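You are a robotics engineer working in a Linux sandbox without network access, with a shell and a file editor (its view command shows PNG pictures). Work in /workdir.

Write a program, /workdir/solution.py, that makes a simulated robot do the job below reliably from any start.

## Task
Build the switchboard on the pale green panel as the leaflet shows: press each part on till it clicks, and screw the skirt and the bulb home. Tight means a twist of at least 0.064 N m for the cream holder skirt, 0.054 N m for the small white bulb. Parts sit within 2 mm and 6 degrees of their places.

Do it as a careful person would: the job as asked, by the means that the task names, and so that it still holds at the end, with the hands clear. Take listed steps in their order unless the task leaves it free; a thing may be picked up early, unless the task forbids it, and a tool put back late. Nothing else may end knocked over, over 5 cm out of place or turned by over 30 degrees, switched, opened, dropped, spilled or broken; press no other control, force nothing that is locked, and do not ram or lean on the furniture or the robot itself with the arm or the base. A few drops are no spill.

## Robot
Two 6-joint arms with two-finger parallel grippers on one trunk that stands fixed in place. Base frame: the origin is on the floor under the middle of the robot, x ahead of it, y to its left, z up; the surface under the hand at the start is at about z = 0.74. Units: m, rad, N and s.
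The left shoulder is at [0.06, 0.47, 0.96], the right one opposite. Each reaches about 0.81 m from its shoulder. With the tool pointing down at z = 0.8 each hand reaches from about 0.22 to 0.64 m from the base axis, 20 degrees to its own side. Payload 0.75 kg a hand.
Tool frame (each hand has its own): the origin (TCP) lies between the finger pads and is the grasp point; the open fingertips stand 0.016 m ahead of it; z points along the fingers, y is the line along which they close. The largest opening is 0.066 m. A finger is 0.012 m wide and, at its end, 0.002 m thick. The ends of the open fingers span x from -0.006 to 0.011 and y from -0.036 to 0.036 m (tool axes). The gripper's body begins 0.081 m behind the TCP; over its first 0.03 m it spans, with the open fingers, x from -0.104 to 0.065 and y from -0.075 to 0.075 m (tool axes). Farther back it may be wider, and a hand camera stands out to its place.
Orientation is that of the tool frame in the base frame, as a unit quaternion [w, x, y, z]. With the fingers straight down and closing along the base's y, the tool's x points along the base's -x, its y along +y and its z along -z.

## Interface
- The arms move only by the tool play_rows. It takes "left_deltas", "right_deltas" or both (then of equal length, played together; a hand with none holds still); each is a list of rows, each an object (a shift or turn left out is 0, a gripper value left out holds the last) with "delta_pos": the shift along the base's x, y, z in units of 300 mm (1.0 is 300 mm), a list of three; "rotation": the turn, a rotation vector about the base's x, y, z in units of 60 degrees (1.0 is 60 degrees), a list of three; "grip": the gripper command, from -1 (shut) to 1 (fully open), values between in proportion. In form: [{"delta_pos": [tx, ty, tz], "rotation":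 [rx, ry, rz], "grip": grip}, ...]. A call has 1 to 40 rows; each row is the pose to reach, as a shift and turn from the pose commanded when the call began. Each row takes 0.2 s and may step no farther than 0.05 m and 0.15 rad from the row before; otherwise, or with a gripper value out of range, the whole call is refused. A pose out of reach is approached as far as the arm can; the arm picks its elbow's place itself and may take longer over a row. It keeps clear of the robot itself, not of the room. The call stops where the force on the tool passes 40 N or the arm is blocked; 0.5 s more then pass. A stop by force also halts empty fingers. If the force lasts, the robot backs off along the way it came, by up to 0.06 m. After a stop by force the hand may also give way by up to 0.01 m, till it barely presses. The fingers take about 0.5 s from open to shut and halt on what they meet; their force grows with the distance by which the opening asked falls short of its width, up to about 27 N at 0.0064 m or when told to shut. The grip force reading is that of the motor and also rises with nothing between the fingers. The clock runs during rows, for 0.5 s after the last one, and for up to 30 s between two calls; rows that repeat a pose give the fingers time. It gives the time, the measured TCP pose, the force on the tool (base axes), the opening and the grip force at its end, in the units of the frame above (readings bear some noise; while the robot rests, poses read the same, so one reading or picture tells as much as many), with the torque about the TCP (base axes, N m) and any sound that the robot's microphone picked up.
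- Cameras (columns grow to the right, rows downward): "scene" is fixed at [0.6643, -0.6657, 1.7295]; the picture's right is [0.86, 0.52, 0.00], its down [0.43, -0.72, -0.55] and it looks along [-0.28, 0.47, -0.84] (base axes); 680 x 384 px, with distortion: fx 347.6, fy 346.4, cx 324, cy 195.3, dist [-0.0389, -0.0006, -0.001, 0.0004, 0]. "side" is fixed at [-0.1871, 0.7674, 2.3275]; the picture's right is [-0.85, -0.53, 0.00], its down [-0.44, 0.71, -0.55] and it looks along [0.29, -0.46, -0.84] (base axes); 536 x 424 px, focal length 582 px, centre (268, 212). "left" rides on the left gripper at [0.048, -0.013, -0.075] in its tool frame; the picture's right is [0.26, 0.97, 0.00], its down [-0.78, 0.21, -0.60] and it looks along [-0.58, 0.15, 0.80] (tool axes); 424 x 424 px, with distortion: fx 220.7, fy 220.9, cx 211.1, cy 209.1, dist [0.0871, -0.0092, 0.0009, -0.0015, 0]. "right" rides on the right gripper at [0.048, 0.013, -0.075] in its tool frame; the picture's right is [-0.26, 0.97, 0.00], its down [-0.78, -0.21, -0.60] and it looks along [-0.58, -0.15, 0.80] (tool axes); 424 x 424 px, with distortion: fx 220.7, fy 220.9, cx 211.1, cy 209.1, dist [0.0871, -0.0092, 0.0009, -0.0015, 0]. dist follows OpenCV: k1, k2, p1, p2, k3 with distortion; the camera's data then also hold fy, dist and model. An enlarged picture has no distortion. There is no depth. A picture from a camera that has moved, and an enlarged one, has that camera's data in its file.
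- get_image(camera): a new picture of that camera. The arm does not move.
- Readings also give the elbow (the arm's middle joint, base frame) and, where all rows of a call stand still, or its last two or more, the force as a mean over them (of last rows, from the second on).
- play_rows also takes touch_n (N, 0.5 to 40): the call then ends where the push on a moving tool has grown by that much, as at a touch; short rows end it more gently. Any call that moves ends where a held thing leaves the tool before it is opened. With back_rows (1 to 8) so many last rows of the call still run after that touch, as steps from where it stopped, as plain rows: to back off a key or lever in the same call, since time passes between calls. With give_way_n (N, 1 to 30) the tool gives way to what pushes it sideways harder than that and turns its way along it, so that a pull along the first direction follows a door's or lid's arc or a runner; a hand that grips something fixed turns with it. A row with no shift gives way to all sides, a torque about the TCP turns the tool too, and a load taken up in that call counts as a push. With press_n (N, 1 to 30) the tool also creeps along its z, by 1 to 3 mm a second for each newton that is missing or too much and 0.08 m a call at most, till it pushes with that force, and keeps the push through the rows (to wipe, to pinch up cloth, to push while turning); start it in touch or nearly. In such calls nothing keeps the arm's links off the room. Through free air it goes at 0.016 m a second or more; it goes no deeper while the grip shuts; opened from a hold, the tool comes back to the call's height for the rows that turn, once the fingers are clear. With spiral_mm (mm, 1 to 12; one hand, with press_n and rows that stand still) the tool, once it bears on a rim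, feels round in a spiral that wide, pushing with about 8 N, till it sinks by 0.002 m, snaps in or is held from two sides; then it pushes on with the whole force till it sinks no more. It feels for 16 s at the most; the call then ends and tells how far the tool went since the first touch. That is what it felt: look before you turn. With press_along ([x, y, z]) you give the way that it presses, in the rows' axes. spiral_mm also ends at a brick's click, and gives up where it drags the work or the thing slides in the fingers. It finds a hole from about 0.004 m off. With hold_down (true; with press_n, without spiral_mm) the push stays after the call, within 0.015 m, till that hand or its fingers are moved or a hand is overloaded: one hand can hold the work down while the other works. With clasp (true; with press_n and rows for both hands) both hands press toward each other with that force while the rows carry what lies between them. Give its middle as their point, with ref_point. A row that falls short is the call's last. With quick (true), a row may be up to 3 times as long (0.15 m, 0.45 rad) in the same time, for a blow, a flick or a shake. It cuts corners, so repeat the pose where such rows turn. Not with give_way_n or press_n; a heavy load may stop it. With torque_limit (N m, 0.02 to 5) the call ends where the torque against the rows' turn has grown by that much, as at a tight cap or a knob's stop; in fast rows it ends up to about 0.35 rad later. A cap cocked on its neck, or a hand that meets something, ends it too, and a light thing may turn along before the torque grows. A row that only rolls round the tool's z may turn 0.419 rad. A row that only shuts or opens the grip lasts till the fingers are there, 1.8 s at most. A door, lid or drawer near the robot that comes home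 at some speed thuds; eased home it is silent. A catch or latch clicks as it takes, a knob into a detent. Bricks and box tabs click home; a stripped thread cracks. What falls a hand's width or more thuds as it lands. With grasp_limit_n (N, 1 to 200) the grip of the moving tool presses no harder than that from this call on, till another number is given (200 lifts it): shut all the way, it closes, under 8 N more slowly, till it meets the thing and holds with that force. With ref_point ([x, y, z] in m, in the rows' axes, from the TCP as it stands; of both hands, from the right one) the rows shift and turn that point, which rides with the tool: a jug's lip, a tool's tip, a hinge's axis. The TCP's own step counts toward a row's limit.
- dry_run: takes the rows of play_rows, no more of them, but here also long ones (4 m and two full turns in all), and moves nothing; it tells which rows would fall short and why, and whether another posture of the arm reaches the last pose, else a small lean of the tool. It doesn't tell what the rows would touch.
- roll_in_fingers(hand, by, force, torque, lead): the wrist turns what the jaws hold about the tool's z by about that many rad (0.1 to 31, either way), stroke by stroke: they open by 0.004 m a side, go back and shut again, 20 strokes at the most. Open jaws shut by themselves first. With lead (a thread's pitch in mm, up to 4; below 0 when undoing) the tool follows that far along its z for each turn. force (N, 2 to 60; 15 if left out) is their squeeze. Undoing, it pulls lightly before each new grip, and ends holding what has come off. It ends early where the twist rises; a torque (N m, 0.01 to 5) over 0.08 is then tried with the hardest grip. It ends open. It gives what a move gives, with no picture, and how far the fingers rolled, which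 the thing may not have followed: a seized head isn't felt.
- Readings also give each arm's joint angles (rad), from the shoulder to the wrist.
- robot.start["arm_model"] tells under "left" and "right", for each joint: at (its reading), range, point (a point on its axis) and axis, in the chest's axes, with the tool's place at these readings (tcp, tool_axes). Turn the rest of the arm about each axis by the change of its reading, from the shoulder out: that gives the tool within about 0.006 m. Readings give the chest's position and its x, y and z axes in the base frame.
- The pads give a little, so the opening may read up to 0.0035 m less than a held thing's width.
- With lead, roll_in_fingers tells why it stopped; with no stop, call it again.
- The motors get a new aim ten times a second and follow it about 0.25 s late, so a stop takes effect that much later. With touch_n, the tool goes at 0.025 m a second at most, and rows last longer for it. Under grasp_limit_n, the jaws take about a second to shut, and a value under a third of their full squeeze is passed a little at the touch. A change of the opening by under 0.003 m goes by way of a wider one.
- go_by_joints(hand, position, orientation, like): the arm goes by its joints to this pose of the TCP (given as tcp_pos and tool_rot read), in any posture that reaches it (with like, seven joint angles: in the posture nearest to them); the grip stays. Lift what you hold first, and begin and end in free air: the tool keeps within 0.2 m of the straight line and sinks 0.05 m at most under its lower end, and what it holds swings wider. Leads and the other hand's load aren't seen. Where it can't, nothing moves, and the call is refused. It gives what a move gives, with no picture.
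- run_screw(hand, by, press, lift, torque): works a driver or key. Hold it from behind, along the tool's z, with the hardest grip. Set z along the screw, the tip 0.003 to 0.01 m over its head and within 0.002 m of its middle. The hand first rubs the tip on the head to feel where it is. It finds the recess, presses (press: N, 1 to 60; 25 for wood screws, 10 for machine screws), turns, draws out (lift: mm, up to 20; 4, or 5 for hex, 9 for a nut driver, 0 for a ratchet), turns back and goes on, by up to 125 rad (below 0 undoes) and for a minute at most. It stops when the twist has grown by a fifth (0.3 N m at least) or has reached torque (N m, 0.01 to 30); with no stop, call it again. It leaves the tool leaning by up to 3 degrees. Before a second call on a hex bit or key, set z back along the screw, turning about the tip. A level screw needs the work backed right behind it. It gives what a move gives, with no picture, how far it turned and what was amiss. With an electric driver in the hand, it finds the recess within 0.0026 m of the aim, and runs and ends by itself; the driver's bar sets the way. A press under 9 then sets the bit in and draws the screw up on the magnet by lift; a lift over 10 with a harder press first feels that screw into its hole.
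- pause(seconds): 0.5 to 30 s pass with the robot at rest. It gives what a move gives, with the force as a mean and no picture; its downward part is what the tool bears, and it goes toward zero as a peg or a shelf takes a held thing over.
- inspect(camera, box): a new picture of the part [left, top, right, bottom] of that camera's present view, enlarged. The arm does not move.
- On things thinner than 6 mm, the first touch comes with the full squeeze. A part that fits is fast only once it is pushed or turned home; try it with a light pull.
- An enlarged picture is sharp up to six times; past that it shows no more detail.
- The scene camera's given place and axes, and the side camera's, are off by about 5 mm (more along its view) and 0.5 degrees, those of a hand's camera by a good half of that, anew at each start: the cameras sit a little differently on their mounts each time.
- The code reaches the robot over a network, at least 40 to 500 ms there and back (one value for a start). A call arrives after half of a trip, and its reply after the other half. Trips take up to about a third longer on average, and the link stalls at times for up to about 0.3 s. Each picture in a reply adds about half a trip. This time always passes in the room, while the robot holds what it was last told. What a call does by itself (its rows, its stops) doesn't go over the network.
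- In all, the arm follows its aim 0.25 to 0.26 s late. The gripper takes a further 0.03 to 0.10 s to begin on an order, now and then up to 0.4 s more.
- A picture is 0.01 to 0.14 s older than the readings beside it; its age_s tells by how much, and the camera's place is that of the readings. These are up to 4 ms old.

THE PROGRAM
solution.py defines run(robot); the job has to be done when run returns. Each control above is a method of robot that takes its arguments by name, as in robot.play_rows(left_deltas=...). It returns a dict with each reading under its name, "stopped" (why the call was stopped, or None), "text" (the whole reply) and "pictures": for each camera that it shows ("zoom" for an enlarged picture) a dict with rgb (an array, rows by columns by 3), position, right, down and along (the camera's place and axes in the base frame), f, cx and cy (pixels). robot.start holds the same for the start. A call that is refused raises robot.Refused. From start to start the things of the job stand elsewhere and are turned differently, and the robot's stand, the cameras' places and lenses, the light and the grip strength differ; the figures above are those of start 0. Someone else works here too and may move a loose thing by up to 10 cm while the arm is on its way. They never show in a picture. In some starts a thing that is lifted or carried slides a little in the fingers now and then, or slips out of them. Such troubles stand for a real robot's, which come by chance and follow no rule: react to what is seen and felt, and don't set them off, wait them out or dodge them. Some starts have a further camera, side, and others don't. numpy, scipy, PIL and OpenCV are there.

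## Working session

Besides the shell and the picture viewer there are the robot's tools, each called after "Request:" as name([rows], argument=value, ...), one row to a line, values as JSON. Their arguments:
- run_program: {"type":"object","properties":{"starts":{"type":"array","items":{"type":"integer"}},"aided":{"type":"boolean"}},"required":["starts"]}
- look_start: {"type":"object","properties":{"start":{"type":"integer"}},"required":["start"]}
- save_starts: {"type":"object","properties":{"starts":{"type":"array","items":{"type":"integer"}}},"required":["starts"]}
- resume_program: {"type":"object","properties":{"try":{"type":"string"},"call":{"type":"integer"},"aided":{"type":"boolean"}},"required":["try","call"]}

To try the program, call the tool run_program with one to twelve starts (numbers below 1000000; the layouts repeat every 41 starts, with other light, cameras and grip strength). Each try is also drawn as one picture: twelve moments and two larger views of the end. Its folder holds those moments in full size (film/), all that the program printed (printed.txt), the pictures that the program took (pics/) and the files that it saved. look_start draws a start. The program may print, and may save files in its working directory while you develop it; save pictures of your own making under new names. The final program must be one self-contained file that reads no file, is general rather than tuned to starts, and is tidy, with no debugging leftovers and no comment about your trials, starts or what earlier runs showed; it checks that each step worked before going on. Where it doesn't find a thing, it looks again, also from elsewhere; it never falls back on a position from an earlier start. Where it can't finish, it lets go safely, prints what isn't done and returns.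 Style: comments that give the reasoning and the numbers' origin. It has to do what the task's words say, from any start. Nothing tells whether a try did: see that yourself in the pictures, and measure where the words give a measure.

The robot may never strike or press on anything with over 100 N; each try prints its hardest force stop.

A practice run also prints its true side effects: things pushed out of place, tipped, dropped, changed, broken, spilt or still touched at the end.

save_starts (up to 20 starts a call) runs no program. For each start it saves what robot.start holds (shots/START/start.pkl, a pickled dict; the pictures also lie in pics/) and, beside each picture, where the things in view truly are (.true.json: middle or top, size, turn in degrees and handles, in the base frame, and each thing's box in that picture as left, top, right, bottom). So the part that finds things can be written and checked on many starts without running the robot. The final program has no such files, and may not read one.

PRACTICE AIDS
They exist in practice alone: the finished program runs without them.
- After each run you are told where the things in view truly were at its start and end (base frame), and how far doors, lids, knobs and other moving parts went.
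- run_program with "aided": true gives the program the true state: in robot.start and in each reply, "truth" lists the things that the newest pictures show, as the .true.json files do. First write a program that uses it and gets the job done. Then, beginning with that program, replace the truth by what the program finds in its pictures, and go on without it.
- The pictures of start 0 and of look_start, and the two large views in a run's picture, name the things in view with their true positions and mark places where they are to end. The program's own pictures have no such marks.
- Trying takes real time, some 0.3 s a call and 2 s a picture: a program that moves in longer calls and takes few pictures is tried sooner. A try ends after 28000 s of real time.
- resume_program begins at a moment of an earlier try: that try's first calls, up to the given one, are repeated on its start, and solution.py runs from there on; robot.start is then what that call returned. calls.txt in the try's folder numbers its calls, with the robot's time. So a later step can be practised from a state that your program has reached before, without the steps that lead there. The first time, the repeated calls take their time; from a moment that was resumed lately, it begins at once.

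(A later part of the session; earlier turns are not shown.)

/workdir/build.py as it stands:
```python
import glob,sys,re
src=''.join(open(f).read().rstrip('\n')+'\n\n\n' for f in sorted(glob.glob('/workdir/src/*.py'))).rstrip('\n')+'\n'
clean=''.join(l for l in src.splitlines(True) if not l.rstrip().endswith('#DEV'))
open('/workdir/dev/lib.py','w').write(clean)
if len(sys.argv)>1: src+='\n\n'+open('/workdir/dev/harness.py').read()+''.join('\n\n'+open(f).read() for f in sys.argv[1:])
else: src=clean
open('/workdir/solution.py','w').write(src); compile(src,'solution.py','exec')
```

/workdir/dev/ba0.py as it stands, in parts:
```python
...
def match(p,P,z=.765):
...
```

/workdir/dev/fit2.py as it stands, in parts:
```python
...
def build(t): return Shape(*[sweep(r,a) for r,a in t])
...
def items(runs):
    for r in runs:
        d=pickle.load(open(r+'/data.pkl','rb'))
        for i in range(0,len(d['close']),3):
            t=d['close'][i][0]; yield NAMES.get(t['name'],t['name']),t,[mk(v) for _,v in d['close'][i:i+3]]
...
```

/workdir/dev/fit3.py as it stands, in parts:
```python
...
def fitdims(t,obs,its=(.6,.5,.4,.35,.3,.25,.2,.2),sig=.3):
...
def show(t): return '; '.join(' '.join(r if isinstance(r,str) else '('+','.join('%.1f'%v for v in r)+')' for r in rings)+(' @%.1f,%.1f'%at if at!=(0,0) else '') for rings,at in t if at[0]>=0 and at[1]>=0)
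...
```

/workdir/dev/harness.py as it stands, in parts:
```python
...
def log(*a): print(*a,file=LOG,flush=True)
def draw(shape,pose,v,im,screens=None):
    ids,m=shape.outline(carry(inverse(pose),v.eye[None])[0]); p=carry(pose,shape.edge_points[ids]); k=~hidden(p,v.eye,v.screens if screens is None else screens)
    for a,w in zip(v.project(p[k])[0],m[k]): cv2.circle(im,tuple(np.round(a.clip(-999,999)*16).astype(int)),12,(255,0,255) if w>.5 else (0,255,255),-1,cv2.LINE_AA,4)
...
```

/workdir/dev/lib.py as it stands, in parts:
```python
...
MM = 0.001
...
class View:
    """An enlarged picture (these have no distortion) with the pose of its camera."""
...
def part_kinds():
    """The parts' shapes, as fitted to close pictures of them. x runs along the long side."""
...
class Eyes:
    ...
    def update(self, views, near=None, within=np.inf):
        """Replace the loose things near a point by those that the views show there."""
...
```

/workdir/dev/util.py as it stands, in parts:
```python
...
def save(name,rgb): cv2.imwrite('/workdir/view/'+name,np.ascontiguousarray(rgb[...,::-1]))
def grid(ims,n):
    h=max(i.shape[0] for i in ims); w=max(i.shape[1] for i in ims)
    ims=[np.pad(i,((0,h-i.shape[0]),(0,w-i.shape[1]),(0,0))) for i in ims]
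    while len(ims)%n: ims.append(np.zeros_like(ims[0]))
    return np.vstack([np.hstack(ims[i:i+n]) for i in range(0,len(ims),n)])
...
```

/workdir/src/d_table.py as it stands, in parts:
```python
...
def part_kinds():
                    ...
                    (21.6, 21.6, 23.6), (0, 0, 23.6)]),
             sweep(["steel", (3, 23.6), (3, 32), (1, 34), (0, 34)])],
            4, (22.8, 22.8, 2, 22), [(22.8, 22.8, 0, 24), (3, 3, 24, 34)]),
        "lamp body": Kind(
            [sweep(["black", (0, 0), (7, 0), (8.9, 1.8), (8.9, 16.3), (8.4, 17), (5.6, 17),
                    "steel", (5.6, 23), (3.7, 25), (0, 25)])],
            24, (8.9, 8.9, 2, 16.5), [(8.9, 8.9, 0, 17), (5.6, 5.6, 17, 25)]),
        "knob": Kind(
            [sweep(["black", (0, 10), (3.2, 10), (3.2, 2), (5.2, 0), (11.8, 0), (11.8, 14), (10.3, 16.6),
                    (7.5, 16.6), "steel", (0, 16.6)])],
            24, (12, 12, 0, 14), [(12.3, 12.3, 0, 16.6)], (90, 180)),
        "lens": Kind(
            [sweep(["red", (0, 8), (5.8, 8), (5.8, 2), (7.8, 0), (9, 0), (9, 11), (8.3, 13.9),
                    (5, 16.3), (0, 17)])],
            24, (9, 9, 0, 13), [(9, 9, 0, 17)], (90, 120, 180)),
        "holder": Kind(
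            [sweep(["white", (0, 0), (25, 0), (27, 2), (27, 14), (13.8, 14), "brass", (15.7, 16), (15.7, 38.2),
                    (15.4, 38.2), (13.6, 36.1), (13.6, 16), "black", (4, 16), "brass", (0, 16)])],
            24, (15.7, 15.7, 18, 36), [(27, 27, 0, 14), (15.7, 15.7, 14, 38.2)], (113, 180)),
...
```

```bash
cd /workdir && cat src/k_screw.py src/l_job.py dev/harness.py dev/m_job.py dev/m_latch2.py dev/cfg.py dev/lg.py dev/ov2.py
```

```text
# ---------------------------------------------------------------------------------------------
# Screwing
# ---------------------------------------------------------------------------------------------

# For each threaded part: its pitch, and how far above home the thread begins to bite.
THREADS = {"skirt": (2.5 * MM, 5 * MM), "bulb": (3.6 * MM, 9 * MM)}
# A stroke ends once the twist has grown by this much (N m), well over the 0.064 that is asked.
TIGHT = 0.1
# At this grip (N) the fingers slip at about twice that twist, long before a thread strips.
TWISTING_GRIP = 16
NOTCH = 15 * DEG


class Screwing(Hands):
    """Turns a part about its own axis, so the hand may lean as far as its reach needs."""

    def set_on(self, hold, seat, depth):
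        """Lower the part onto the start of its thread."""
        arm, travel = hold.arm, THREADS[hold.thing.name][1]
        seat = self.line_up(hold, seat, depth)
        # Aiming 3 mm too low presses with about 4 N.
        arm.move(shifted(seat @ hold.grasp, (travel - 3 * MM) * UP), 0.002, free=False)
        state(arm, hold.grasp, seat, 'on')  #DEV
        if (hold.pose - seat)[2, 3] > travel + 4 * MM:
            raise Trouble(f"the {hold.thing.name} does not go down onto its thread")
        hold.thing.seated = True
        arm.relax()

    def plan_strokes(self, thing, seat):
        """The arm, the grasp at which a stroke begins, its width, and the stroke's angle."""
        grasps, best = Grasps(thing.kind), (np.inf,)
        held = thing.kind.turns[::-1, None] @ grasps.poses
        openings = np.tile(grasps.widths + TAKING_GAP, len(held))
        for arm in self.arms:
            costs = rate_poses(arm, (seat @ held).reshape(-1, 4, 4), openings, self.room.solids(arm, thing))
            costs = worst = costs.reshape(held.shape[:2]) + grasps.costs
            q = arm.joints_for(seat @ held)
            # From one notch to the next no joint may have to swing round.
            costs = np.where(np.abs(q - np.roll(q, 1, 0)).max(-1) < 3 * NOTCH, costs, np.inf)
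            for notches in range(1, 17):
                worst = np.maximum(worst, np.roll(costs, -notches, 0))
                first, k = np.unravel_index(worst.argmin(), worst.shape)
                best = min(best, (worst[first, k] + 30 / notches, arm, held[first, k], grasps.widths[k],
                                  notches * NOTCH), key=lambda choice: choice[0])
        if not np.isfinite(best[0]):
            raise Trouble(f"no hand can turn the {thing.name}")
        log('  strokes', best[1].name, 'cost %.1f lean %.0f angle %.0f' % (best[0], angle_between(best[2][:3, 2], -UP) / DEG, best[4] / DEG))  #DEV
        return best[1:]

    def stroke(self, arm, thing, seat, height, grasp, width, angle):
        """Grip the part and turn it clockwise (back, for an angle below 0).

        Gives the angle by which the hand turned, and whether the twist stopped it.
        """
        pitch = THREADS[thing.name][0]
        angles = np.linspace(0, angle, int(round(2 * abs(angle) / NOTCH)) + 1)
        poses = seat @ frame(spin(2, -angles)) @ grasp
        arm.settle(shifted(poses[0], height * UP), PINCH, 1 * MM)
        arm.open_to(0, grasp_limit_n=TWISTING_GRIP)
        hold, start = Hold(arm, thing, grasp, width), arm.pose
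        if not hold.firm:
            raise Trouble(f"the fingers miss the {thing.name}")
        # The hand follows the thread, 2 mm ahead of it so that it presses with about 3 N.
        heights = np.maximum(height - pitch * angles / (2 * np.pi), 0) - 2 * MM
        aims, _ = arm.aims_for(arm.joints_for(shifted(poses, heights[:, None] * UP))[1:])
        stopped = arm.play(aims, torque_limit=TIGHT)
        turned = np.abs(angles[np.argmin([gap(arm.pose, pose)[1] for pose in poses])])
        log('   stroke h %.1f turned %.0f dz %.1f tw %.2f w %.1f' % (height * 1e3, turned / DEG, (arm.pose - start)[2, 3] * 1e3, arm.torque @ arm.pose[:3, 2], arm.width * 1e3), arm.torque, arm.force, stopped)  #DEV
        if stopped and "torque" not in stopped:
            raise Trouble(stopped)
        arm.open_to(width + TAKING_GAP)
        return turned, bool(stopped)

    def screw_home(self, thing, home):
        """Turn till the part is down and the twist has stopped two strokes running."""
        arm, grasp, width, angle = self.plan_strokes(thing, home)
        opening, stops = width + TAKING_GAP, 0
        self.come_over(arm, thing.pose @ grasp, opening)
        seat, astray = self.see_seated(arm, thing, home)
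        self.come_down(arm, shifted(seat @ grasp, astray[2, 3] * UP))
        # Four turns are half as many again as the longer thread has.
        for _ in range(int(8 * np.pi / angle) + 3):
            turned, stopped = self.stroke(arm, thing, seat, astray[2, 3], grasp, width, angle)
            height = max(astray[2, 3] - THREADS[thing.name][0] * turned / (2 * np.pi), 0)
            back = np.linspace(turned, 0, int(2 * turned / NOTCH) + 2)
            arm.follow(arm.joints_for(shifted(seat @ frame(spin(2, -back)) @ grasp, height * UP)))
            thing.pose = shifted(home, height * UP)
            seat, astray = self.see_seated(arm, thing, home)
            stops = stops + 1 if stopped else 0
            if stops >= 2 and astray[2, 3] < 2 * MM:
                thing.pose = home
                return self.let_go(arm, opening)
        raise Trouble(f"the {thing.name} does not come home")
# ---------------------------------------------------------------------------------------------
# The job
# ---------------------------------------------------------------------------------------------

class Job(Screwing):
    """Works through the leaflet's steps, and picks itself up after trouble."""

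    def seat_pose(self, step):
        return self.room.panel @ frame(position=np.r_[SEATS[step[1]], step[2]] * MM)

    def persist(self, action, tries):
        """Repeat an action till it tells that it is done, recovering from what goes wrong."""
        trouble = None
        for _ in range(tries):
            try:
                if trouble:
                    self.recover()
                trouble = None
                if action():
                    return
            except (Trouble, self.robot.Refused) as error:
                trouble = error
                log('  TROUBLE', error, where())  #DEV
        raise Trouble(trouble or "it does not come to an end")

    def recover(self):
        """Get clear, and find out how things stand: in the hand, or else under it."""
        arm, hold = self.active, self.hold
        if hold and hold.firm and not hold.thing.seated:
            hold.failures += 1
            arm.follow([arm.raised(arm.q, 15 * MM)] if arm.pose[2, 3] < PANEL_Z + 0.12 else [arm.q])
            if hold.failures < 3:
                self.see_held(hold)
            return
        point = arm.pose[:3, 3] + PINCH[2] * arm.pose[:3, 2]
        if point[2] < PANEL_Z + 0.09:
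            arm.relax()
            self.let_go(arm, arm.width + LEAVING_GAP * (arm.grip == -1))
        self.hold = None
        if hold and not hold.thing.seated:
            self.room.things.remove(hold.thing)
        self.find_panel_again()
        self.search_near(point)

    def advance(self, step):
        """One grasp's worth of a step; tells whether the part is now in its seat."""
        if not self.part:
            if not self.hold:
                thing = self.locate(step[0], self.seat_pose(step))
                self.planner = Planner(self.arms, self.room, thing, self.seat_pose(step), self.rng)
                arm, pose, grasp, width = self.planner.taking()
                self.take(arm, thing, pose, grasp, width)
            hold = self.hold
            # After two failures with one grasp, the part is put down and taken afresh.
            goal, is_seat = self.planner.placing(hold, self.seat_pose(step), hold.failures < 2)
            if not is_seat:
                return self.set_down(hold, goal)
            try:
                (self.set_on if step[0] in THREADS else self.press_on)(hold, goal, step[3] * MM)
            finally:
                if hold.thing.seated:
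                    self.part = hold.thing
                    self.part.pose = shifted(self.seat_pose(step), THREADS.get(step[0], (0, 0))[1] * UP)
            self.let_go(hold.arm, hold.width + LEAVING_GAP)
        return True

    def secure(self, step):
        """Screw the part home or see that it sits; press again where a catch has let go."""
        if step[0] in THREADS:
            self.screw_home(self.part, self.seat_pose(step))
        else:  #DEV
            self.see_seated(self.active, self.part, self.part.pose)  #DEV
        return True

    def mend(self):
        """Press on this part and then on its neighbours till every catch holds again."""
        tops = [thing for thing in self.room.things if thing.seated and not any(
            other.seated and np.linalg.norm((other.pose - thing.pose)[:2, 3]) < 5 * MM
            and other.pose[2, 3] > thing.pose[2, 3] for other in self.room.things)]
        tops.sort(key=lambda thing: np.linalg.norm((thing.pose - self.part.pose)[:2, 3]))
        for thing in tops[:1] + tops[:4]:
            if self.loose_catches > 0:
                log('  MEND', self.loose_catches, thing.name)  #DEV
                self.press_again(thing)
        return True

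    def do_step(self, step):
        self.part = None
        self.due += step[0] not in THREADS
        self.persist(lambda: self.advance(step), 16)
        self.wanted.remove(step[0])
        self.persist(lambda: self.secure(step), 4)
        self.persist(self.mend, 3)
        if self.loose_catches:
            log('  UNBALANCED', self.loose_catches)  #DEV
            self.due -= self.loose_catches
import pickle,time,os,sys,traceback,io
np.set_printoptions(precision=2,suppress=True,linewidth=200)
LOG=open('log.txt','w'); ST=dict(n=0,calls=0,t=0,t0=time.time())
def log(*a): print(*a,file=LOG,flush=True)
def draw(shape,pose,v,im,screens=None):
    ids,m=shape.outline(carry(inverse(pose),v.eye[None])[0]); p=carry(pose,shape.edge_points[ids]); k=~hidden(p,v.eye,v.screens if screens is None else screens)
    for a,w in zip(v.project(p[k])[0],m[k]): cv2.circle(im,tuple(np.round(a.clip(-999,999)*16).astype(int)),12,(255,0,255) if w>.5 else (0,255,255),-1,cv2.LINE_AA,4)
def show(tag,view,items,*words,screens=None):
    ST['n']+=1; im=view.rgb.copy(); name='%03d_%s'%(ST['n'],tag)
    for s,p in items: draw(s,p,view,im,screens)
    cv2.imwrite('ov_'+name+'.jpg',im[...,::-1],[1,88]); log('   ',name,*words)
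    pickle.dump(({k:x for k,x in view.__dict__.items() if k not in('tensor','odds')},[p for _,p in items]),open('v_'+name+'.pkl','wb'))
def show_found(job,views,found):
    words=['%s %.0f q%.2f (%.0f %.0f)'%(f.name,angle_between(f.pose[:3,2],UP)/DEG,f.quality,*f.middle[:2]*1e3) for f in found]
    for k,v in enumerate(views): show('see' if len(views)<3 else 'survey',v,[(f.kind.shape,f.pose) for f in found if v.contains(v.project(f.middle)[0],-30)],*(['; '.join(words)] if k==0 else [])) if k==0 or len(views)<3 else pickle.dump(({k:x for k,x in v.__dict__.items() if k not in('tensor','odds')},[]),open('v_%03d_survey%02d.pkl'%(ST['n'],k),'wb'))
def change(a,b,shape): return '%s %s'%((carry(b,shape.middle[None])-carry(a,shape.middle[None]))[0]*1e3,turn_vector(b[:3,:3]@a[:3,:3].T)/DEG)
def extra(reply):
    return [l[:150] for l in reply['text'].split('\n') if not l.startswith(('left_','right_','chest','time','stops so far')) and 'joints allow' not in l]
def state(arm,grasp,seat,tag):
    d=inverse(seat)@arm.pose@inverse(grasp); log('    ',tag,(seat[:3,:3]@d[:3,3])*1e3,turn_vector(d[:3,:3])/DEG,arm.force,'%.1f'%(arm.width*1e3),extra(arm.reply))
def where():
    tb=sys.exc_info()[2]; fr=traceback.extract_tb(tb) if tb else traceback.extract_stack()
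    return '>'.join(f.name for f in fr if f.filename.endswith('solution.py') and f.name not in('run','persist','<lambda>','do_step','f','where','play','follow','advance'))
class Counted:
    def __init__(s,r): s.r=r; s.start=r.start; s.Refused=r.Refused
    def __getattr__(s,n):
        def f(**k):
            if time.time()-ST['t0']>globals().get('CAP',3300): raise SystemError('dev time cap')
            out=getattr(s.r,n)(**k); ST['calls']+=1; ST['t']=out.get('time',ST['t'])
            if out.get('stopped') or 'heard' in out['text']: log('  !! call',ST['calls'],where(),extra(out))
            return out
        return f
def dump(job,tag):
    for a in job.arms: a.reply={k:x for k,x in a.reply.items() if k!='pictures'}
    b=io.BytesIO(); dd={k:x for k,x in job.__dict__.items() if k not in('kinds','planner','part','hold')}
    def pack(o):
        if isinstance(o,Counted): return ('robot',)
        if isinstance(o,Kind): return ('kind',next(n for n,k in job.kinds.items() if k is o))
        if isinstance(o,(Room,Thing,Solid)): return ('obj',type(o).__name__,{k:pack(x) for k,x in o.__dict__.items()})
        if isinstance(o,Arm): return ('arm',o.name)
        if isinstance(o,list): return ('list',[pack(x) for x in o])
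        return ('raw',o)
    pickle.dump((ST['calls'],{a.name:{k:pack(x) for k,x in a.__dict__.items()} for a in job.arms},{k:pack(x) for k,x in dd.items()}),open('state_%s.pkl'%tag,'wb'))
    log('== state',tag,'call',ST['calls'],'t %.0f real %.0f'%(ST['t'],time.time()-ST['t0']))
def restore(robot,path):
    ST['calls'],arms,dd=pickle.load(open(path,'rb')); job=Job.__new__(Job); job.kinds=part_kinds(); A={n:Arm.__new__(Arm) for n in arms}
    def un(p):
        if p[0]=='robot': return robot
        if p[0]=='kind': return job.kinds[p[1]]
        if p[0]=='arm': return A[p[1]]
        if p[0]=='list': return [un(x) for x in p[1]]
        if p[0]=='obj': c=globals()[p[1]]; o=c.__new__(c); o.__dict__.update({k:un(x) for k,x in p[2].items()}); return o
        return p[1]
    for n,d in arms.items(): A[n].__dict__.update({k:un(x) for k,x in d.items()})
    job.__dict__.update({k:un(x) for k,x in dd.items()}); return job
def run(robot):
    robot=Counted(robot)
    try:
        if RESUME: job=restore(robot,'/workdir/runs/'+RESUME)
        else:
            job=Job(robot); job.calibrate(); dump(job,'cal'); job.survey()
        for k,step in list(enumerate(STEPS))[len(STEPS)-len(job.wanted):LAST]:
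            dump(job,'%02d'%k); log('=====',step); job.do_step(step)
        dump(job,'end'); job.travel(job.active,job.parked(job.active)); print('DONE')
    except Exception as e:
        log(traceback.format_exc()); print('FAILED',repr(e)[:100])
    log('cpu %.0f real %.0f'%(time.process_time(),time.time()-ST['t0']))
REL={'knob':5.5,'cover':4.5,'lens':6}
class Exp(Job):
    def press_on(s,hold,seat,depth):
        if hold.thing.name not in REL: return Job.press_on(s,hold,seat,depth)
        seat=s.line_up(hold,seat,depth)
        if not s.slide_in(hold,seat,REL[hold.thing.name]*MM): raise Trouble('stuck')
        hold.thing.seated=True; hold.arm.relax()
    def mend(s):
        if s.part.name in REL and s.loose_catches>0: s.push_home(s.part); s.see_seated(s.active,s.part,s.part.pose)
        log('  balance',s.loose_catches); return True
    def grip(s,t):
        G=Grasps(t.kind); arm=s.active; op=G.widths+8*MM; c,k=rate_places(arm,t.kind,t.pose[None],G.poses,op,s.room.solids(arm,t)); j=(c[0]+G.costs).argmin(); g=t.kind.turns[k[0,j]]@G.poses[j]
        s.come_over(arm,t.pose@g,op[j]); seat,_=s.see_seated(arm,t,t.pose); s.come_down(arm,seat@g); arm.open_to(0,grasp_limit_n=GENTLE); arm.open_to(0,grasp_limit_n=HARDEST); log('  gripped',s.loose_catches)
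        return arm,seat,inverse(seat)@arm.pose,op[j]
    def test(s,t,how,order):
        log('  TEST',t.name,how,order); arm,seat,g,op=s.grip(t); sl=arm.read-arm.lag_after(np.array([0,-1. if how=='pull' else 0,0,0,0,0])); J=arm.jacobian(arm.q); give=(J[:3].T@UP*2 if how=='pull' else J[3:].T@-UP*.05)/STIFFNESS
        for k in range(0,13):
            if s.loose_catches>0 or arm.play([sl+k*give]): break
        state(arm,g,seat,'popped k%d'%k); arm.relax(); H=Hold(arm,t,g,op-8*MM)
        if s.loose_catches>0:
          for o in order:
            if o=='p' or o.isdigit():
                if o!='p': arm.move(shifted(seat@g,int(o)*MM*UP),.004); state(arm,g,seat,'up'+o); arm.look(carry(t.pose,t.kind.shape.corners),2)
                s.slide_in(H,seat,2.5*MM); s.press(arm)
            if o=='o': arm.open_to(op); arm.open_to(0,grasp_limit_n=GENTLE); arm.open_to(0,grasp_limit_n=HARDEST); log('  regripped',s.loose_catches); s.press(arm)
            if o=='t': s.slide_in(H,seat,2.5*MM); s.let_go(arm,op); s.push_home(t); log('  after',o,s.loose_catches); (s.loose_catches>0) and s.press_again(t); log('  after again',s.loose_catches); s.due-=s.loose_catches; return
            log('  after',o,s.loose_catches)
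            if s.loose_catches<=0: break
        s.let_go(arm,op); s.due-=s.loose_catches
def run(robot):
    S=os.getcwd().split('start')[-1]; robot=Counted(robot); V={'3':0,'6':1,'12':2,'16':3}[S]
    O=[('p','3','6','12','20','t'),('t',),('p','o','t'),('p','20','t')]
    try:
        job=Exp(robot); job.calibrate(); a=job.active
        for opt in (dict(touch_n=.5),dict(torque_limit=.02)):
            q=a.q; a.move(shifted(a.pose,.02*UP)); a.move(shifted(a.pose,-.01*UP)); l0=(a.read-a.aim)/DEG; P=a.pose
            st=a.play(a.aims_for(a.straight_line(P,shifted(P,-.015*UP)@frame(spin(2,.5)),.002))[0],**opt); r0=a.read; a.play([a.aim]*3); r1=a.read; a.move(shifted(a.pose,-.01*UP),free=False)
            log('STOP',st and st[:40],l0,'creep',(r1-r0)/DEG,'lag',(a.read-a.aim)/DEG); a.jump(q)
        job.survey()
        for k in (10,12,15,17,11,13,8,14):
            dump(job,'%02d'%k); log('=====',STEPS[k]); job.do_step(STEPS[k])
            if k in(17,8,14): job.test(job.part,'twist' if k==14 else 'pull',O[(V+{17:1,8:0,14:2}[k])%4])
        dump(job,'end')
    except Exception as e: log(traceback.format_exc()); print('FAILED',repr(e)[:100])
    log('cpu %.0f real %.0f'%(time.process_time(),time.time()-ST['t0']))
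CAP=1700
RESUME=None; LAST=19
import sys,re,glob
pat=sys.argv[2] if len(sys.argv)>2 else '.'; 
for f in sorted(glob.glob('/workdir/runs/%s/log.txt'%sys.argv[1])):
    print('##',f.split('/')[-2])
    for l in open(f):
        if re.search(pat,l):
            l=re.sub(r' +',' ',l.strip()).replace('[ ','[').replace(' ]',']').replace(' []','').replace("heard: ","").replace("; the commanded pose is now the measured one","").replace('call ','')
            l=re.sub(r'(\d\.\d)\d+',r'\1',l) if 'share' not in l and 'stroke' not in l else l
            print(l[:170])
import sys; sys.path.insert(0,'/workdir/dev')
from util import *
S=int(sys.argv[1]); n=int(sys.argv[2]); ims=[]
for a in sys.argv[3:]:
    d,pat=a.split(':')
    for p in pat.split(','):
        for f in sorted(glob.glob('/workdir/runs/%s/ov_%s*.jpg'%(d,p))):
            im=cv2.resize(cv2.imread(f)[...,::-1],(S,S),interpolation=cv2.INTER_AREA).copy(); cv2.putText(im,d.split('start')[-1]+' '+f.split('ov_')[-1][:-4],(3,14),0,.45,(255,255,0),1,cv2.LINE_AA); ims.append(im)
save('a.png',grid(ims,min(n,len(ims)))); print(len(ims))
```

```bash
cd /workdir && cat dev/fit3.py | head -70; cat dev/fit2.py | head -40; ls runs; grep -h "^cpu" runs/0{13,17,20}*/log.txt; du -sh runs; df -h /workdir | tail -1
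```

```text
# fit ring tables to close-ups
from fit2 import *
import copy,lib
def params(t):
    P={}
    for si,(rings,at) in enumerate(t):
        dec=si>0 and at!=(0,0)
        for r in rings:
            if isinstance(r,str): continue
            for c,x in enumerate(r):
                isz=c==len(r)-1
                if x>0: P[('z',round(x-(.4 if dec and x%.5>.3 else 0)+.001*0,0) if False else round(np.floor(x*2+.01)/2,1)) if isz else (('d' if dec else 's')+str(c)+str(len(r)),round(x,1))]=0
        for c,x in enumerate(at):
            if x: P[('at'+str(c),abs(x))]=0
    return list(P)
def apply(t,keys,x):
    D=dict(zip(keys,x)); out=[]
    for si,(rings,at) in enumerate(t):
        dec=si>0 and at!=(0,0); R=[]
        for r in rings:
            if isinstance(r,str): R.append(r); continue
            R.append(tuple(v+(0 if v<=0 else D[('z',round(np.floor(v*2+.01)/2,1))] if c==len(r)-1 else D[(('d' if dec else 's')+str(c)+str(len(r)),round(v,1))]) for c,v in enumerate(r)))
        out.append((R,tuple(v+(np.sign(v)*D[('at'+str(c),abs(v))] if v else 0) for c,v in enumerate(at))))
    return out
def edges_only(t):
    return build(t).edge_points
def fitdims(t,obs,its=(.6,.5,.4,.35,.3,.25,.2,.2),sig=.3):
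    keys=params(t); x=np.zeros(len(keys)); n=len(keys)
    for b in its:
        s=build(apply(t,keys,x)); J=[]
        for k in range(n):
            for e in (1e-4,-1e-4):
                q=edges_only(apply(t,keys,x+e*np.eye(n)[k]))
                if q.shape==s.edge_points.shape: J.append((q-s.edge_points)/e); break
            else: J.append(0*s.edge_points)
        J=np.array(J); H=np.eye(n)/sig**2; g=-x/sig**2; shares=[]
        for o in obs:
            vs=o[0]; o[1],sh=fit(s,o[1],vs,doubt(3,6),blurs=(2*b,b,b)); shares.append(sh); p=o[1]
            N=n+6+3*len(vs); A=np.zeros((N,N)); B=np.zeros(N); A[n:n+6,n:n+6]=np.linalg.inv(doubt(3,6)); mid=carry(p,s.middle[None])[0]
            for i,v in enumerate(vs):
                j=n+6+3*i; A[j:j+3,j:j+3]+=np.eye(3)/v.doubt**2; B[j:j+3]-=v.shift/v.doubt**2
                m=match_edges(s,shifted(p,v.shift),v,b*MM,v.screens)
                if m is None: continue
                pts,ac,shf,w,f=m; loc=carry(inverse(shifted(p,v.shift)),pts); ids=np.linalg.norm(loc[:,None]-s.edge_points,axis=2).argmin(1)
                R=np.zeros((len(pts),N)); R[:,:n]=np.einsum('kic,ic->ik',J[:,ids],ac@p[:3,:3]); R[:,n:n+3]=ac; R[:,n+3:n+6]=np.cross(pts-mid,ac); R[:,j:j+3]=ac
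                W=R.T*w*f/(4*MM)/(.1*MM+.5*b*MM)**2; A+=W@R; B+=W@shf
            K=A[:n,n:]@np.linalg.inv(A[n:,n:]); H+=A[:n,:n]-K@A[n:,:n]; g+=B[:n]-K@B[n:]
        x+=np.linalg.solve(H,g)
    return apply(t,keys,x),np.array(shares)
def show(t): return '; '.join(' '.join(r if isinstance(r,str) else '('+','.join('%.1f'%v for v in r)+')' for r in rings)+(' @%.1f,%.1f'%at if at!=(0,0) else '') for rings,at in t if at[0]>=0 and at[1]>=0)
if __name__=='__main__':
    D=pickle.load(open('dev/fit2.pkl','rb')); ims=[]
    for name in T:
        if name.startswith('brown') or (len(sys.argv)>1 and name not in sys.argv[1:]): continue
        obs=[[[mk(v) for v in vs],p] for n,t,vs,p in D[:-1] if n.replace('brown','white')==name]
        if not obs: continue
        s=build(T[name])
        for o in obs:
            for v in o[0]: v.doubt=1.2*MM
            o[1]=fit(s,o[1],o[0],doubt(3,6),blurs=(3,3,2,2,1.5,1))[0]
        t,sh=fitdims(T[name],obs); print(name,sh,show(t)); s=build(t)
        for o in obs[:2]:
            p=fit(s,o[1],o[0],doubt(3,6))[0]; v=o[0][1 if o is obs[0] else 2]; ims.append(draw(s,shifted(p,v.shift),v,424))
    save('a.png',grid(ims[::2],4))
import sys,time; sys.path.insert(0,'/workdir/dev')
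from util import *; from lib import *; from shapes0 import T,NAMES
np.set_printoptions(precision=2,suppress=True,linewidth=200)
def mk(d):
    v=View.__new__(View); v.__dict__.update(d); v.doubt=.7*MM; v.screens=carry(v.tool,finger_faces(v.width).reshape(-1,3)).reshape(-1,4,3); return v
def build(t): return Shape(*[sweep(r,a) for r,a in t])
def draw(shape,pose,v,S=300,im=None):
    if im is None: im=cv2.resize(v.rgb,(S,S),interpolation=cv2.INTER_AREA)
    ids,m=shape.outline(carry(inverse(pose),v.eye[None])[0]); p=carry(pose,shape.edge_points[ids]); k=~hidden(p,v.eye,v.screens)
    u=(v.project(p[k])[0]+.5)*im.shape[0]/424-.5
    for a,w in zip(u,m[k]): cv2.circle(im,tuple(np.round(a*16).astype(int)),10,(255,0,255) if w>.5 else (0,255,255),-1,cv2.LINE_AA,4)
    return im
def doubt(t,r): return np.diag([t*MM]*3+[r*DEG]*3)**2
def items(runs):
    for r in runs:
        d=pickle.load(open(r+'/data.pkl','rb'))
        for i in range(0,len(d['close']),3):
            t=d['close'][i][0]; yield NAMES.get(t['name'],t['name']),t,[mk(v) for _,v in d['close'][i:i+3]]
def from_truth(s,t,vs):
    best=None
    Rs=[spin(2,(t['yaw']+90)*DEG)] if t['tilt']==0 else [spin(2,a*DEG)@spin(0,t['tilt']*DEG)@spin(2,b*DEG) for a in range(0,360,30) for b in ([0] if s.rounded or t['tilt']>40 else [t['yaw']+90-a])]
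    for R in Rs:
        p=frame(R,t['centre']-R@s.middle); p,sh=fit(s,p,vs,doubt(3,15),blurs=(2,2,1.5,1.5,1,1,.7,.5,.35,.3,.3))
        if best is None or sh>best[1]: best=p,sh
    return best
if __name__=='__main__':
    t0=time.time(); S={k:build(t) for k,t in T.items()}; print('build',time.time()-t0); out=[]; ims=[]
    for n,t,vs in items(['runs/009_start20','runs/009_start36']):
        t0=time.time(); p,sh=from_truth(S[n],t,vs); out.append((n,t,vs,p))
        print(n,t['tilt'],'share %.2f'%sh,(carry(p,S[n].middle[None])[0]-t['centre'])*1e3,'tilt %.1f'%(angle_between(p[:3,2],UP)/DEG),'%.2fs'%(time.time()-t0))
        ims.append(draw(S[n],p,vs[1],250))
    pickle.dump([(n,t,[{k:x for k,x in v.__dict__.items() if k!='tensor'} for v in vs],p) for n,t,vs,p in out],open('dev/fit2.pkl','wb'))
    save('a.png',grid(ims,8))
003_start0
004_start0
005_start0
006_start0
007_start0
008_start0
009_start0
009_start20
009_start36
010_start0
011_start0
012_start0
013_start0
014_start0
015_start0
016_start0
017_start12
017_start16
017_start3
017_start6
018_start12
018_start6
019_start12
019_start3
019_start6
020_start12
020_start16
020_start3
020_start6
cpu 652 real 3862
cpu 39 real 773
cpu 64 real 1067
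cpu 49 real 916
cpu 37 real 675
cpu 49 real 574
cpu 133 real 863
cpu 59 real 699
2.2G	runs
/dev/vda        252G  3.8G   78G   5% /
```

```bash
cd /workdir && python3 - <<'E'
import json,glob,numpy as np
R=[]
for s in range(40):
    T={}
    for f in glob.glob('shots/%d/**/*.true.json'%s,recursive=True):
        d=json.load(open(f)); 
        L=d if isinstance(d,list) else d.get('things',d)
        for t in L:
            p=t.get('middle') or t.get('top')
            if p is None: continue
            T[(t['name'],tuple(p))]=p
    for (n,_),p in T.items():
        r=min(np.hypot(p[0]-.06,p[1]-.47),np.hypot(p[0]-.06,p[1]+.47)); R.append((round(r,3),s,n,p))
R.sort(reverse=True)
for r in [r for r in R if 'leaf' not in r[2]][:14]: print(r)
print(R[-5:])
E
```

```text
[]
```

```bash
cd /workdir && ls shots/0 shots/0/* | head -20; python3 -c "
import json,glob
f=glob.glob('shots/0/**/*.true.json',recursive=True)[0]; print(open(f).read()[:600])"; ls runs/020_start6 | sed 's/[0-9]//g' | sort | uniq -c
```

```text
shots/0/start.pkl

shots/0:
pics
start.pkl

shots/0/pics:
000_left.json
000_left.png
000_left.true.json
000_right.json
000_right.png
000_right.true.json
000_scene.json
000_scene.png
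000_scene.true.json
000_side.json
000_side.png
000_side.true.json
{"time_s": 0.0, "things": [{"name": "black circuit breaker", "centre": [0.453, 0.325, 0.761], "size": [0.032, 0.06, 0.043], "yaw": 171.0, "tilt": 0, "foot_top_z": [0.74, 0.783], "box": [148, 294, 171, 318]}, {"name": "white fuse base", "centre": [0.517, 0.093, 0.758], "size": [0.027, 0.054, 0.019], "yaw": 111.0, "tilt": 0, "foot_top_z": [0.749, 0.768], "box": [179, 231, 198, 243]}, {"name": "white fuse carrier", "centre": [0.558, 0.234, 0.762], "size": [0.023, 0.044, 0.026], "yaw": 137.0, "tilt": 0, "foot_top_z": [0.749, 0.775], "box": [142, 257, 158, 269]}, {"name": "brown fuse base", "centre
      1 calls.txt
      1 film
      1 film.png
      1 log.txt
      2 ov__again.jpg
     35 ov__held.jpg
      9 ov__lying.jpg
     33 ov__panel.jpg
     14 ov__seated.jpg
     22 ov__see.jpg
      1 ov__survey.jpg
      1 pics
      1 printed.txt
      1 solution.py
      6 state_.pkl
      2 v__again.pkl
     35 v__held.pkl
      9 v__lying.pkl
     33 v__panel.pkl
     14 v__seated.pkl
     22 v__see.pkl
     21 v__survey.pkl
```

```bash
cd /workdir && python3 - <<'E'
import json,glob,numpy as np
R=[]
for s in range(40):
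    T={}
    for f in glob.glob('shots/%d/pics/*.true.json'%s):
        for t in json.load(open(f))['things']:
            p=t.get('centre') or t.get('top')
            if p is None: continue
            T[(t['name'],tuple(p))]=p
    for (n,_),p in T.items():
        r=min(np.hypot(p[0]-.06,p[1]-.47),np.hypot(p[0]-.06,p[1]+.47)); R.append((round(r,3),s,n,p))
R.sort(reverse=True)
for r in [r for r in R if 'leaf' not in r[2]][:10]: print(r)
print(R[-3:])
E
cat > dev/dims.py <<'E'
# refit ring tables from saved run views: python3 dev/dims.py name
import sys,glob,re,pickle; sys.path.insert(0,'/workdir/dev')
from fit3 import *
import lib
def table(name):
    rec=[]; real=lib.sweep
    def sw(rings,at=(0,0)):
        out=real(rings,at); rec.append((out,rings,at)); return out
    lib.sweep=sw; K=lib.part_kinds(); lib.sweep=real
    return [next(([r if isinstance(r,str) else tuple(map(float,r)) for r in rings],at) for o,rings,at in rec if o is s) for s in K[name].shape.sweeps]
def views(name,pat,tags):
    for d in sorted(glob.glob('/workdir/runs/'+pat)):
        cur=None
        try: L=open(d+'/log.txt').read().splitlines()
        except: continue
        for l in L:
            m=re.match(r"===== (?:Step)?\((?:part=)?'([^']*)'",l)
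            if m: cur=m.group(1)
            m=re.match(r'\s+(\d+_(\w+)) share ([\d.]+)',l)
            if m and cur==name and m.group(2) in tags and float(m.group(3))>.45:
                try: dd,ps=pickle.load(open(d+'/v_'+m.group(1)+'.pkl','rb'))
                except: continue
                v=View.__new__(View); v.__dict__.update(dd); v.doubt=.05*MM; yield d.split('/')[-1]+m.group(1),v,ps[0]
if __name__=='__main__':
    name=sys.argv[1]; t=table(name); V=list(views(name,sys.argv[2],('lying','held','seated'))); V=V[::max(1,len(V)//40)]
    obs=[[[v],p] for _,v,p in V]; print(len(obs),show(t))
    t2,sh=fitdims(t,obs,its=(.5,.4,.3,.25,.2,.2,.15,.15),sig=.4); print(show(t2),sh.mean()); s=build(t2)
    save('a.png',grid([draw(s,o[1],o[0][0],424) for o in obs[::max(1,len(obs)//6)][:6]],3))
E
python3 build.py && time python3 dev/dims.py knob '0[12]*'
```

```text
(np.float64(0.727), 39, 'rubber cable bush', [0.624, -0.011, 0.748])
(np.float64(0.724), 15, 'white fuse carrier', [0.648, 0.047, 0.762])
(np.float64(0.724), 13, 'white fuse carrier', [0.634, -0.029, 0.751])
(np.float64(0.723), 15, 'rubber cable bush', [0.614, 0.006, 0.757])
(np.float64(0.719), 23, 'black regulator knob', [0.614, 0.011, 0.757])
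(np.float64(0.719), 2, 'white outlet cover', [0.778, -0.442, 0.746])
(np.float64(0.717), 18, 'white fuse base', [0.628, 0.033, 0.749])
(np.float64(0.716), 20, 'pilot lamp body', [0.621, 0.025, 0.749])
(np.float64(0.713), 27, 'brown fuse base', [0.597, -0.001, 0.758])
(np.float64(0.712), 22, 'rubber cable bush', [0.631, -0.044, 0.748])
[(np.float64(0.227), 32, 'rubber cable bush', [0.277, 0.403, 0.748]), (np.float64(0.224), 39, 'outlet contact base', [0.283, -0.486, 0.75]), (np.float64(0.223), 6, 'red lamp lens', [0.279, 0.426, 0.748])]
67 black (0.0,10.0) (3.2,10.0) (3.2,2.0) (5.2,0.0) (11.8,0.0) (11.8,14.0) (10.3,16.6) (7.5,16.6) steel (0.0,16.6)
black (0.0,10.0) (3.2,10.0) (3.2,2.0) (5.2,0.0) (12.2,0.0) (12.2,11.7) (10.8,15.9) (7.5,15.9) steel (0.0,15.9) 0.6493284218807911
real	0m6.481s
user	0m5.975s
sys	0m0.547s
```

View /workdir/view/a.png

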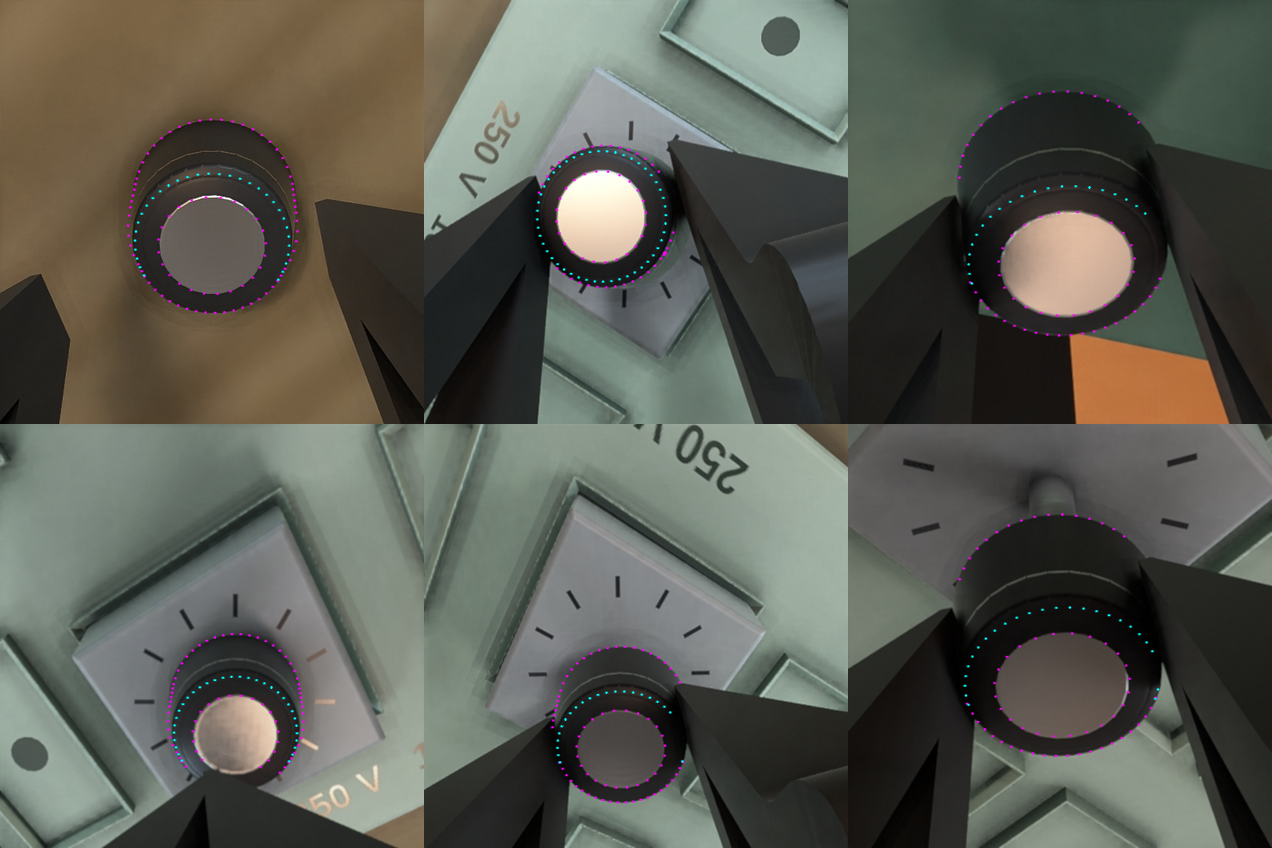

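```bash
cd /workdir && python3 - <<'E'
import re
p='src/d_table.py'; s=open(p).read()
s=s.replace('''(5.2, 0), (11.8, 0), (11.8, 14), (10.3, 16.6),
                    (7.5, 16.6), "steel", (0, 16.6)])],
            24, (12, 12, 0, 14), [(12.3, 12.3, 0, 16.6)], (90, 180)),''','''(5.2, 0), (12.3, 0), (12.3, 14), (10.4, 16),
                    (7.5, 16), "steel", (0, 16)])],
            24, (12.3, 12.3, 0, 14), [(12.3, 12.3, 0, 16)], (90, 180)),''')
open(p,'w').write(s)
E
python3 build.py; sed -i 's/its=(.5,.4,.3,.25,.2,.2,.15,.15),sig=.4/its=(.4,.3,.25,.2,.2,.15,.15),sig=.15/' dev/dims.py
for n in knob lens cover "lamp body" bush regulator "outlet base" holder; do echo "## $n"; python3 dev/dims.py "$n" '0[12]*'; cp view/a.png "view/d_${n// /_}.png"; done
```

```text
## knob
67 black (0.0,10.0) (3.2,10.0) (3.2,2.0) (5.2,0.0) (12.3,0.0) (12.3,14.0) (10.4,16.0) (7.5,16.0) steel (0.0,16.0)
black (0.0,10.0) (3.2,10.0) (3.2,2.0) (5.2,0.0) (12.3,0.0) (12.3,13.3) (10.6,16.3) (7.5,16.3) steel (0.0,16.3) 0.6426985802568936
## lens
43 red (0.0,8.0) (5.8,8.0) (5.8,2.0) (7.8,0.0) (9.0,0.0) (9.0,11.0) (8.3,13.9) (5.0,16.3) (0.0,17.0)
red (0.0,8.0) (5.8,8.0) (5.8,2.0) (7.8,0.0) (8.8,0.0) (8.8,11.0) (8.6,13.9) (5.0,16.3) (0.0,17.0) 0.6906642781392024
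## cover
59 white (0.0,0.0,7.0) (18.0,18.0,7.0) (18.0,18.0,2.0) (20.0,20.0,0.0) (21.9,21.9,0.0) (21.9,21.9,10.4) (20.4,20.4,12.0) (0.0,0.0,12.0); black (4.0,1.0,12.1) (0.0,0.0,12.1) @0.0,6.4; black (2.6,12.1) (0.0,12.1) @0.0,9.4
white (0.0,0.0,7.0) (18.0,18.0,7.0) (18.0,18.0,2.0) (20.0,20.0,0.0) (21.8,21.9,0.0) (21.8,21.9,10.5) (20.4,20.3,12.3) (0.0,0.0,12.3); black (3.9,1.1,12.4) (0.0,0.0,12.4) @0.0,6.4; black (2.6,12.4) (0.0,12.4) @0.0,9.4 0.72561655773851
## lamp body
50 black (0.0,0.0) (7.0,0.0) (8.9,1.8) (8.9,16.3) (8.4,17.0) (5.6,17.0) steel (5.6,23.0) (3.7,25.0) (0.0,25.0)
black (0.0,0.0) (7.0,0.0) (8.7,1.6) (8.7,16.4) (8.6,17.1) (5.5,17.1) steel (5.5,22.9) (3.9,25.0) (0.0,25.0) 0.6579817780448616
## bush
17 black (0.0,0.0) (5.0,0.0) (7.0,1.8) (7.0,16.0) (6.0,17.0) (3.5,17.0) (3.5,3.0) (0.0,3.0)
black (0.0,0.0) (5.0,0.0) (6.9,1.8) (6.9,16.0) (6.0,17.1) (3.5,17.1) (3.5,3.0) (0.0,3.0) 0.7981992160489035
## regulator
46 grey (0.0,0.0,0.0) (20.8,20.8,0.0) (22.8,22.8,2.0) (22.8,22.8,22.2) (21.6,21.6,23.6) (0.0,0.0,23.6); steel (3.0,23.6) (3.0,32.0) (1.0,34.0) (0.0,34.0)
grey (0.0,0.0,0.0) (20.8,20.8,0.0) (22.6,22.6,2.1) (22.6,22.6,22.1) (21.7,22.1,23.6) (0.0,0.0,23.6); steel (3.0,23.6) (3.0,31.9) (1.1,34.1) (0.0,34.1) 0.645956089224882
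## outlet base
51 black (0.0,0.0,0.0) (19.9,19.9,0.0) (21.8,21.8,1.9) (21.8,21.8,13.0) (17.8,17.8,13.0) (17.8,17.8,18.0) (15.8,15.8,20.0) (0.0,0.0,20.0); brass (5.0,3.0,20.1) (0.0,0.0,20.1) @0.0,9.0; brass (2.5,20.3) (0.0,20.5) @11.0,0.0
black (0.0,0.0,0.0) (19.9,19.9,0.0) (21.7,21.7,1.7) (21.7,21.7,13.0) (17.9,17.9,13.0) (17.9,17.9,17.9) (15.8,15.7,20.3) (0.0,0.0,20.3); brass (5.0,3.0,20.4) (0.0,0.0,20.4) @0.0,9.0; brass (2.6,20.6) (0.0,20.5) @10.9,0.0 0.6940463236746012
## holder
38 white (0.0,0.0) (25.0,0.0) (27.0,2.0) (27.0,14.0) (13.8,14.0) brass (15.7,16.0) (15.7,38.2) (15.4,38.2) (13.6,36.1) (13.6,16.0) black (4.0,16.0) brass (0.0,16.0)
white (0.0,0.0) (25.0,0.0) (27.0,2.0) (27.0,14.1) (13.8,14.1) brass (15.7,16.0) (15.7,37.9) (15.6,37.9) (13.6,36.2) (13.6,16.0) black (4.1,16.0) brass (0.0,16.0) 0.6981065302058735
```

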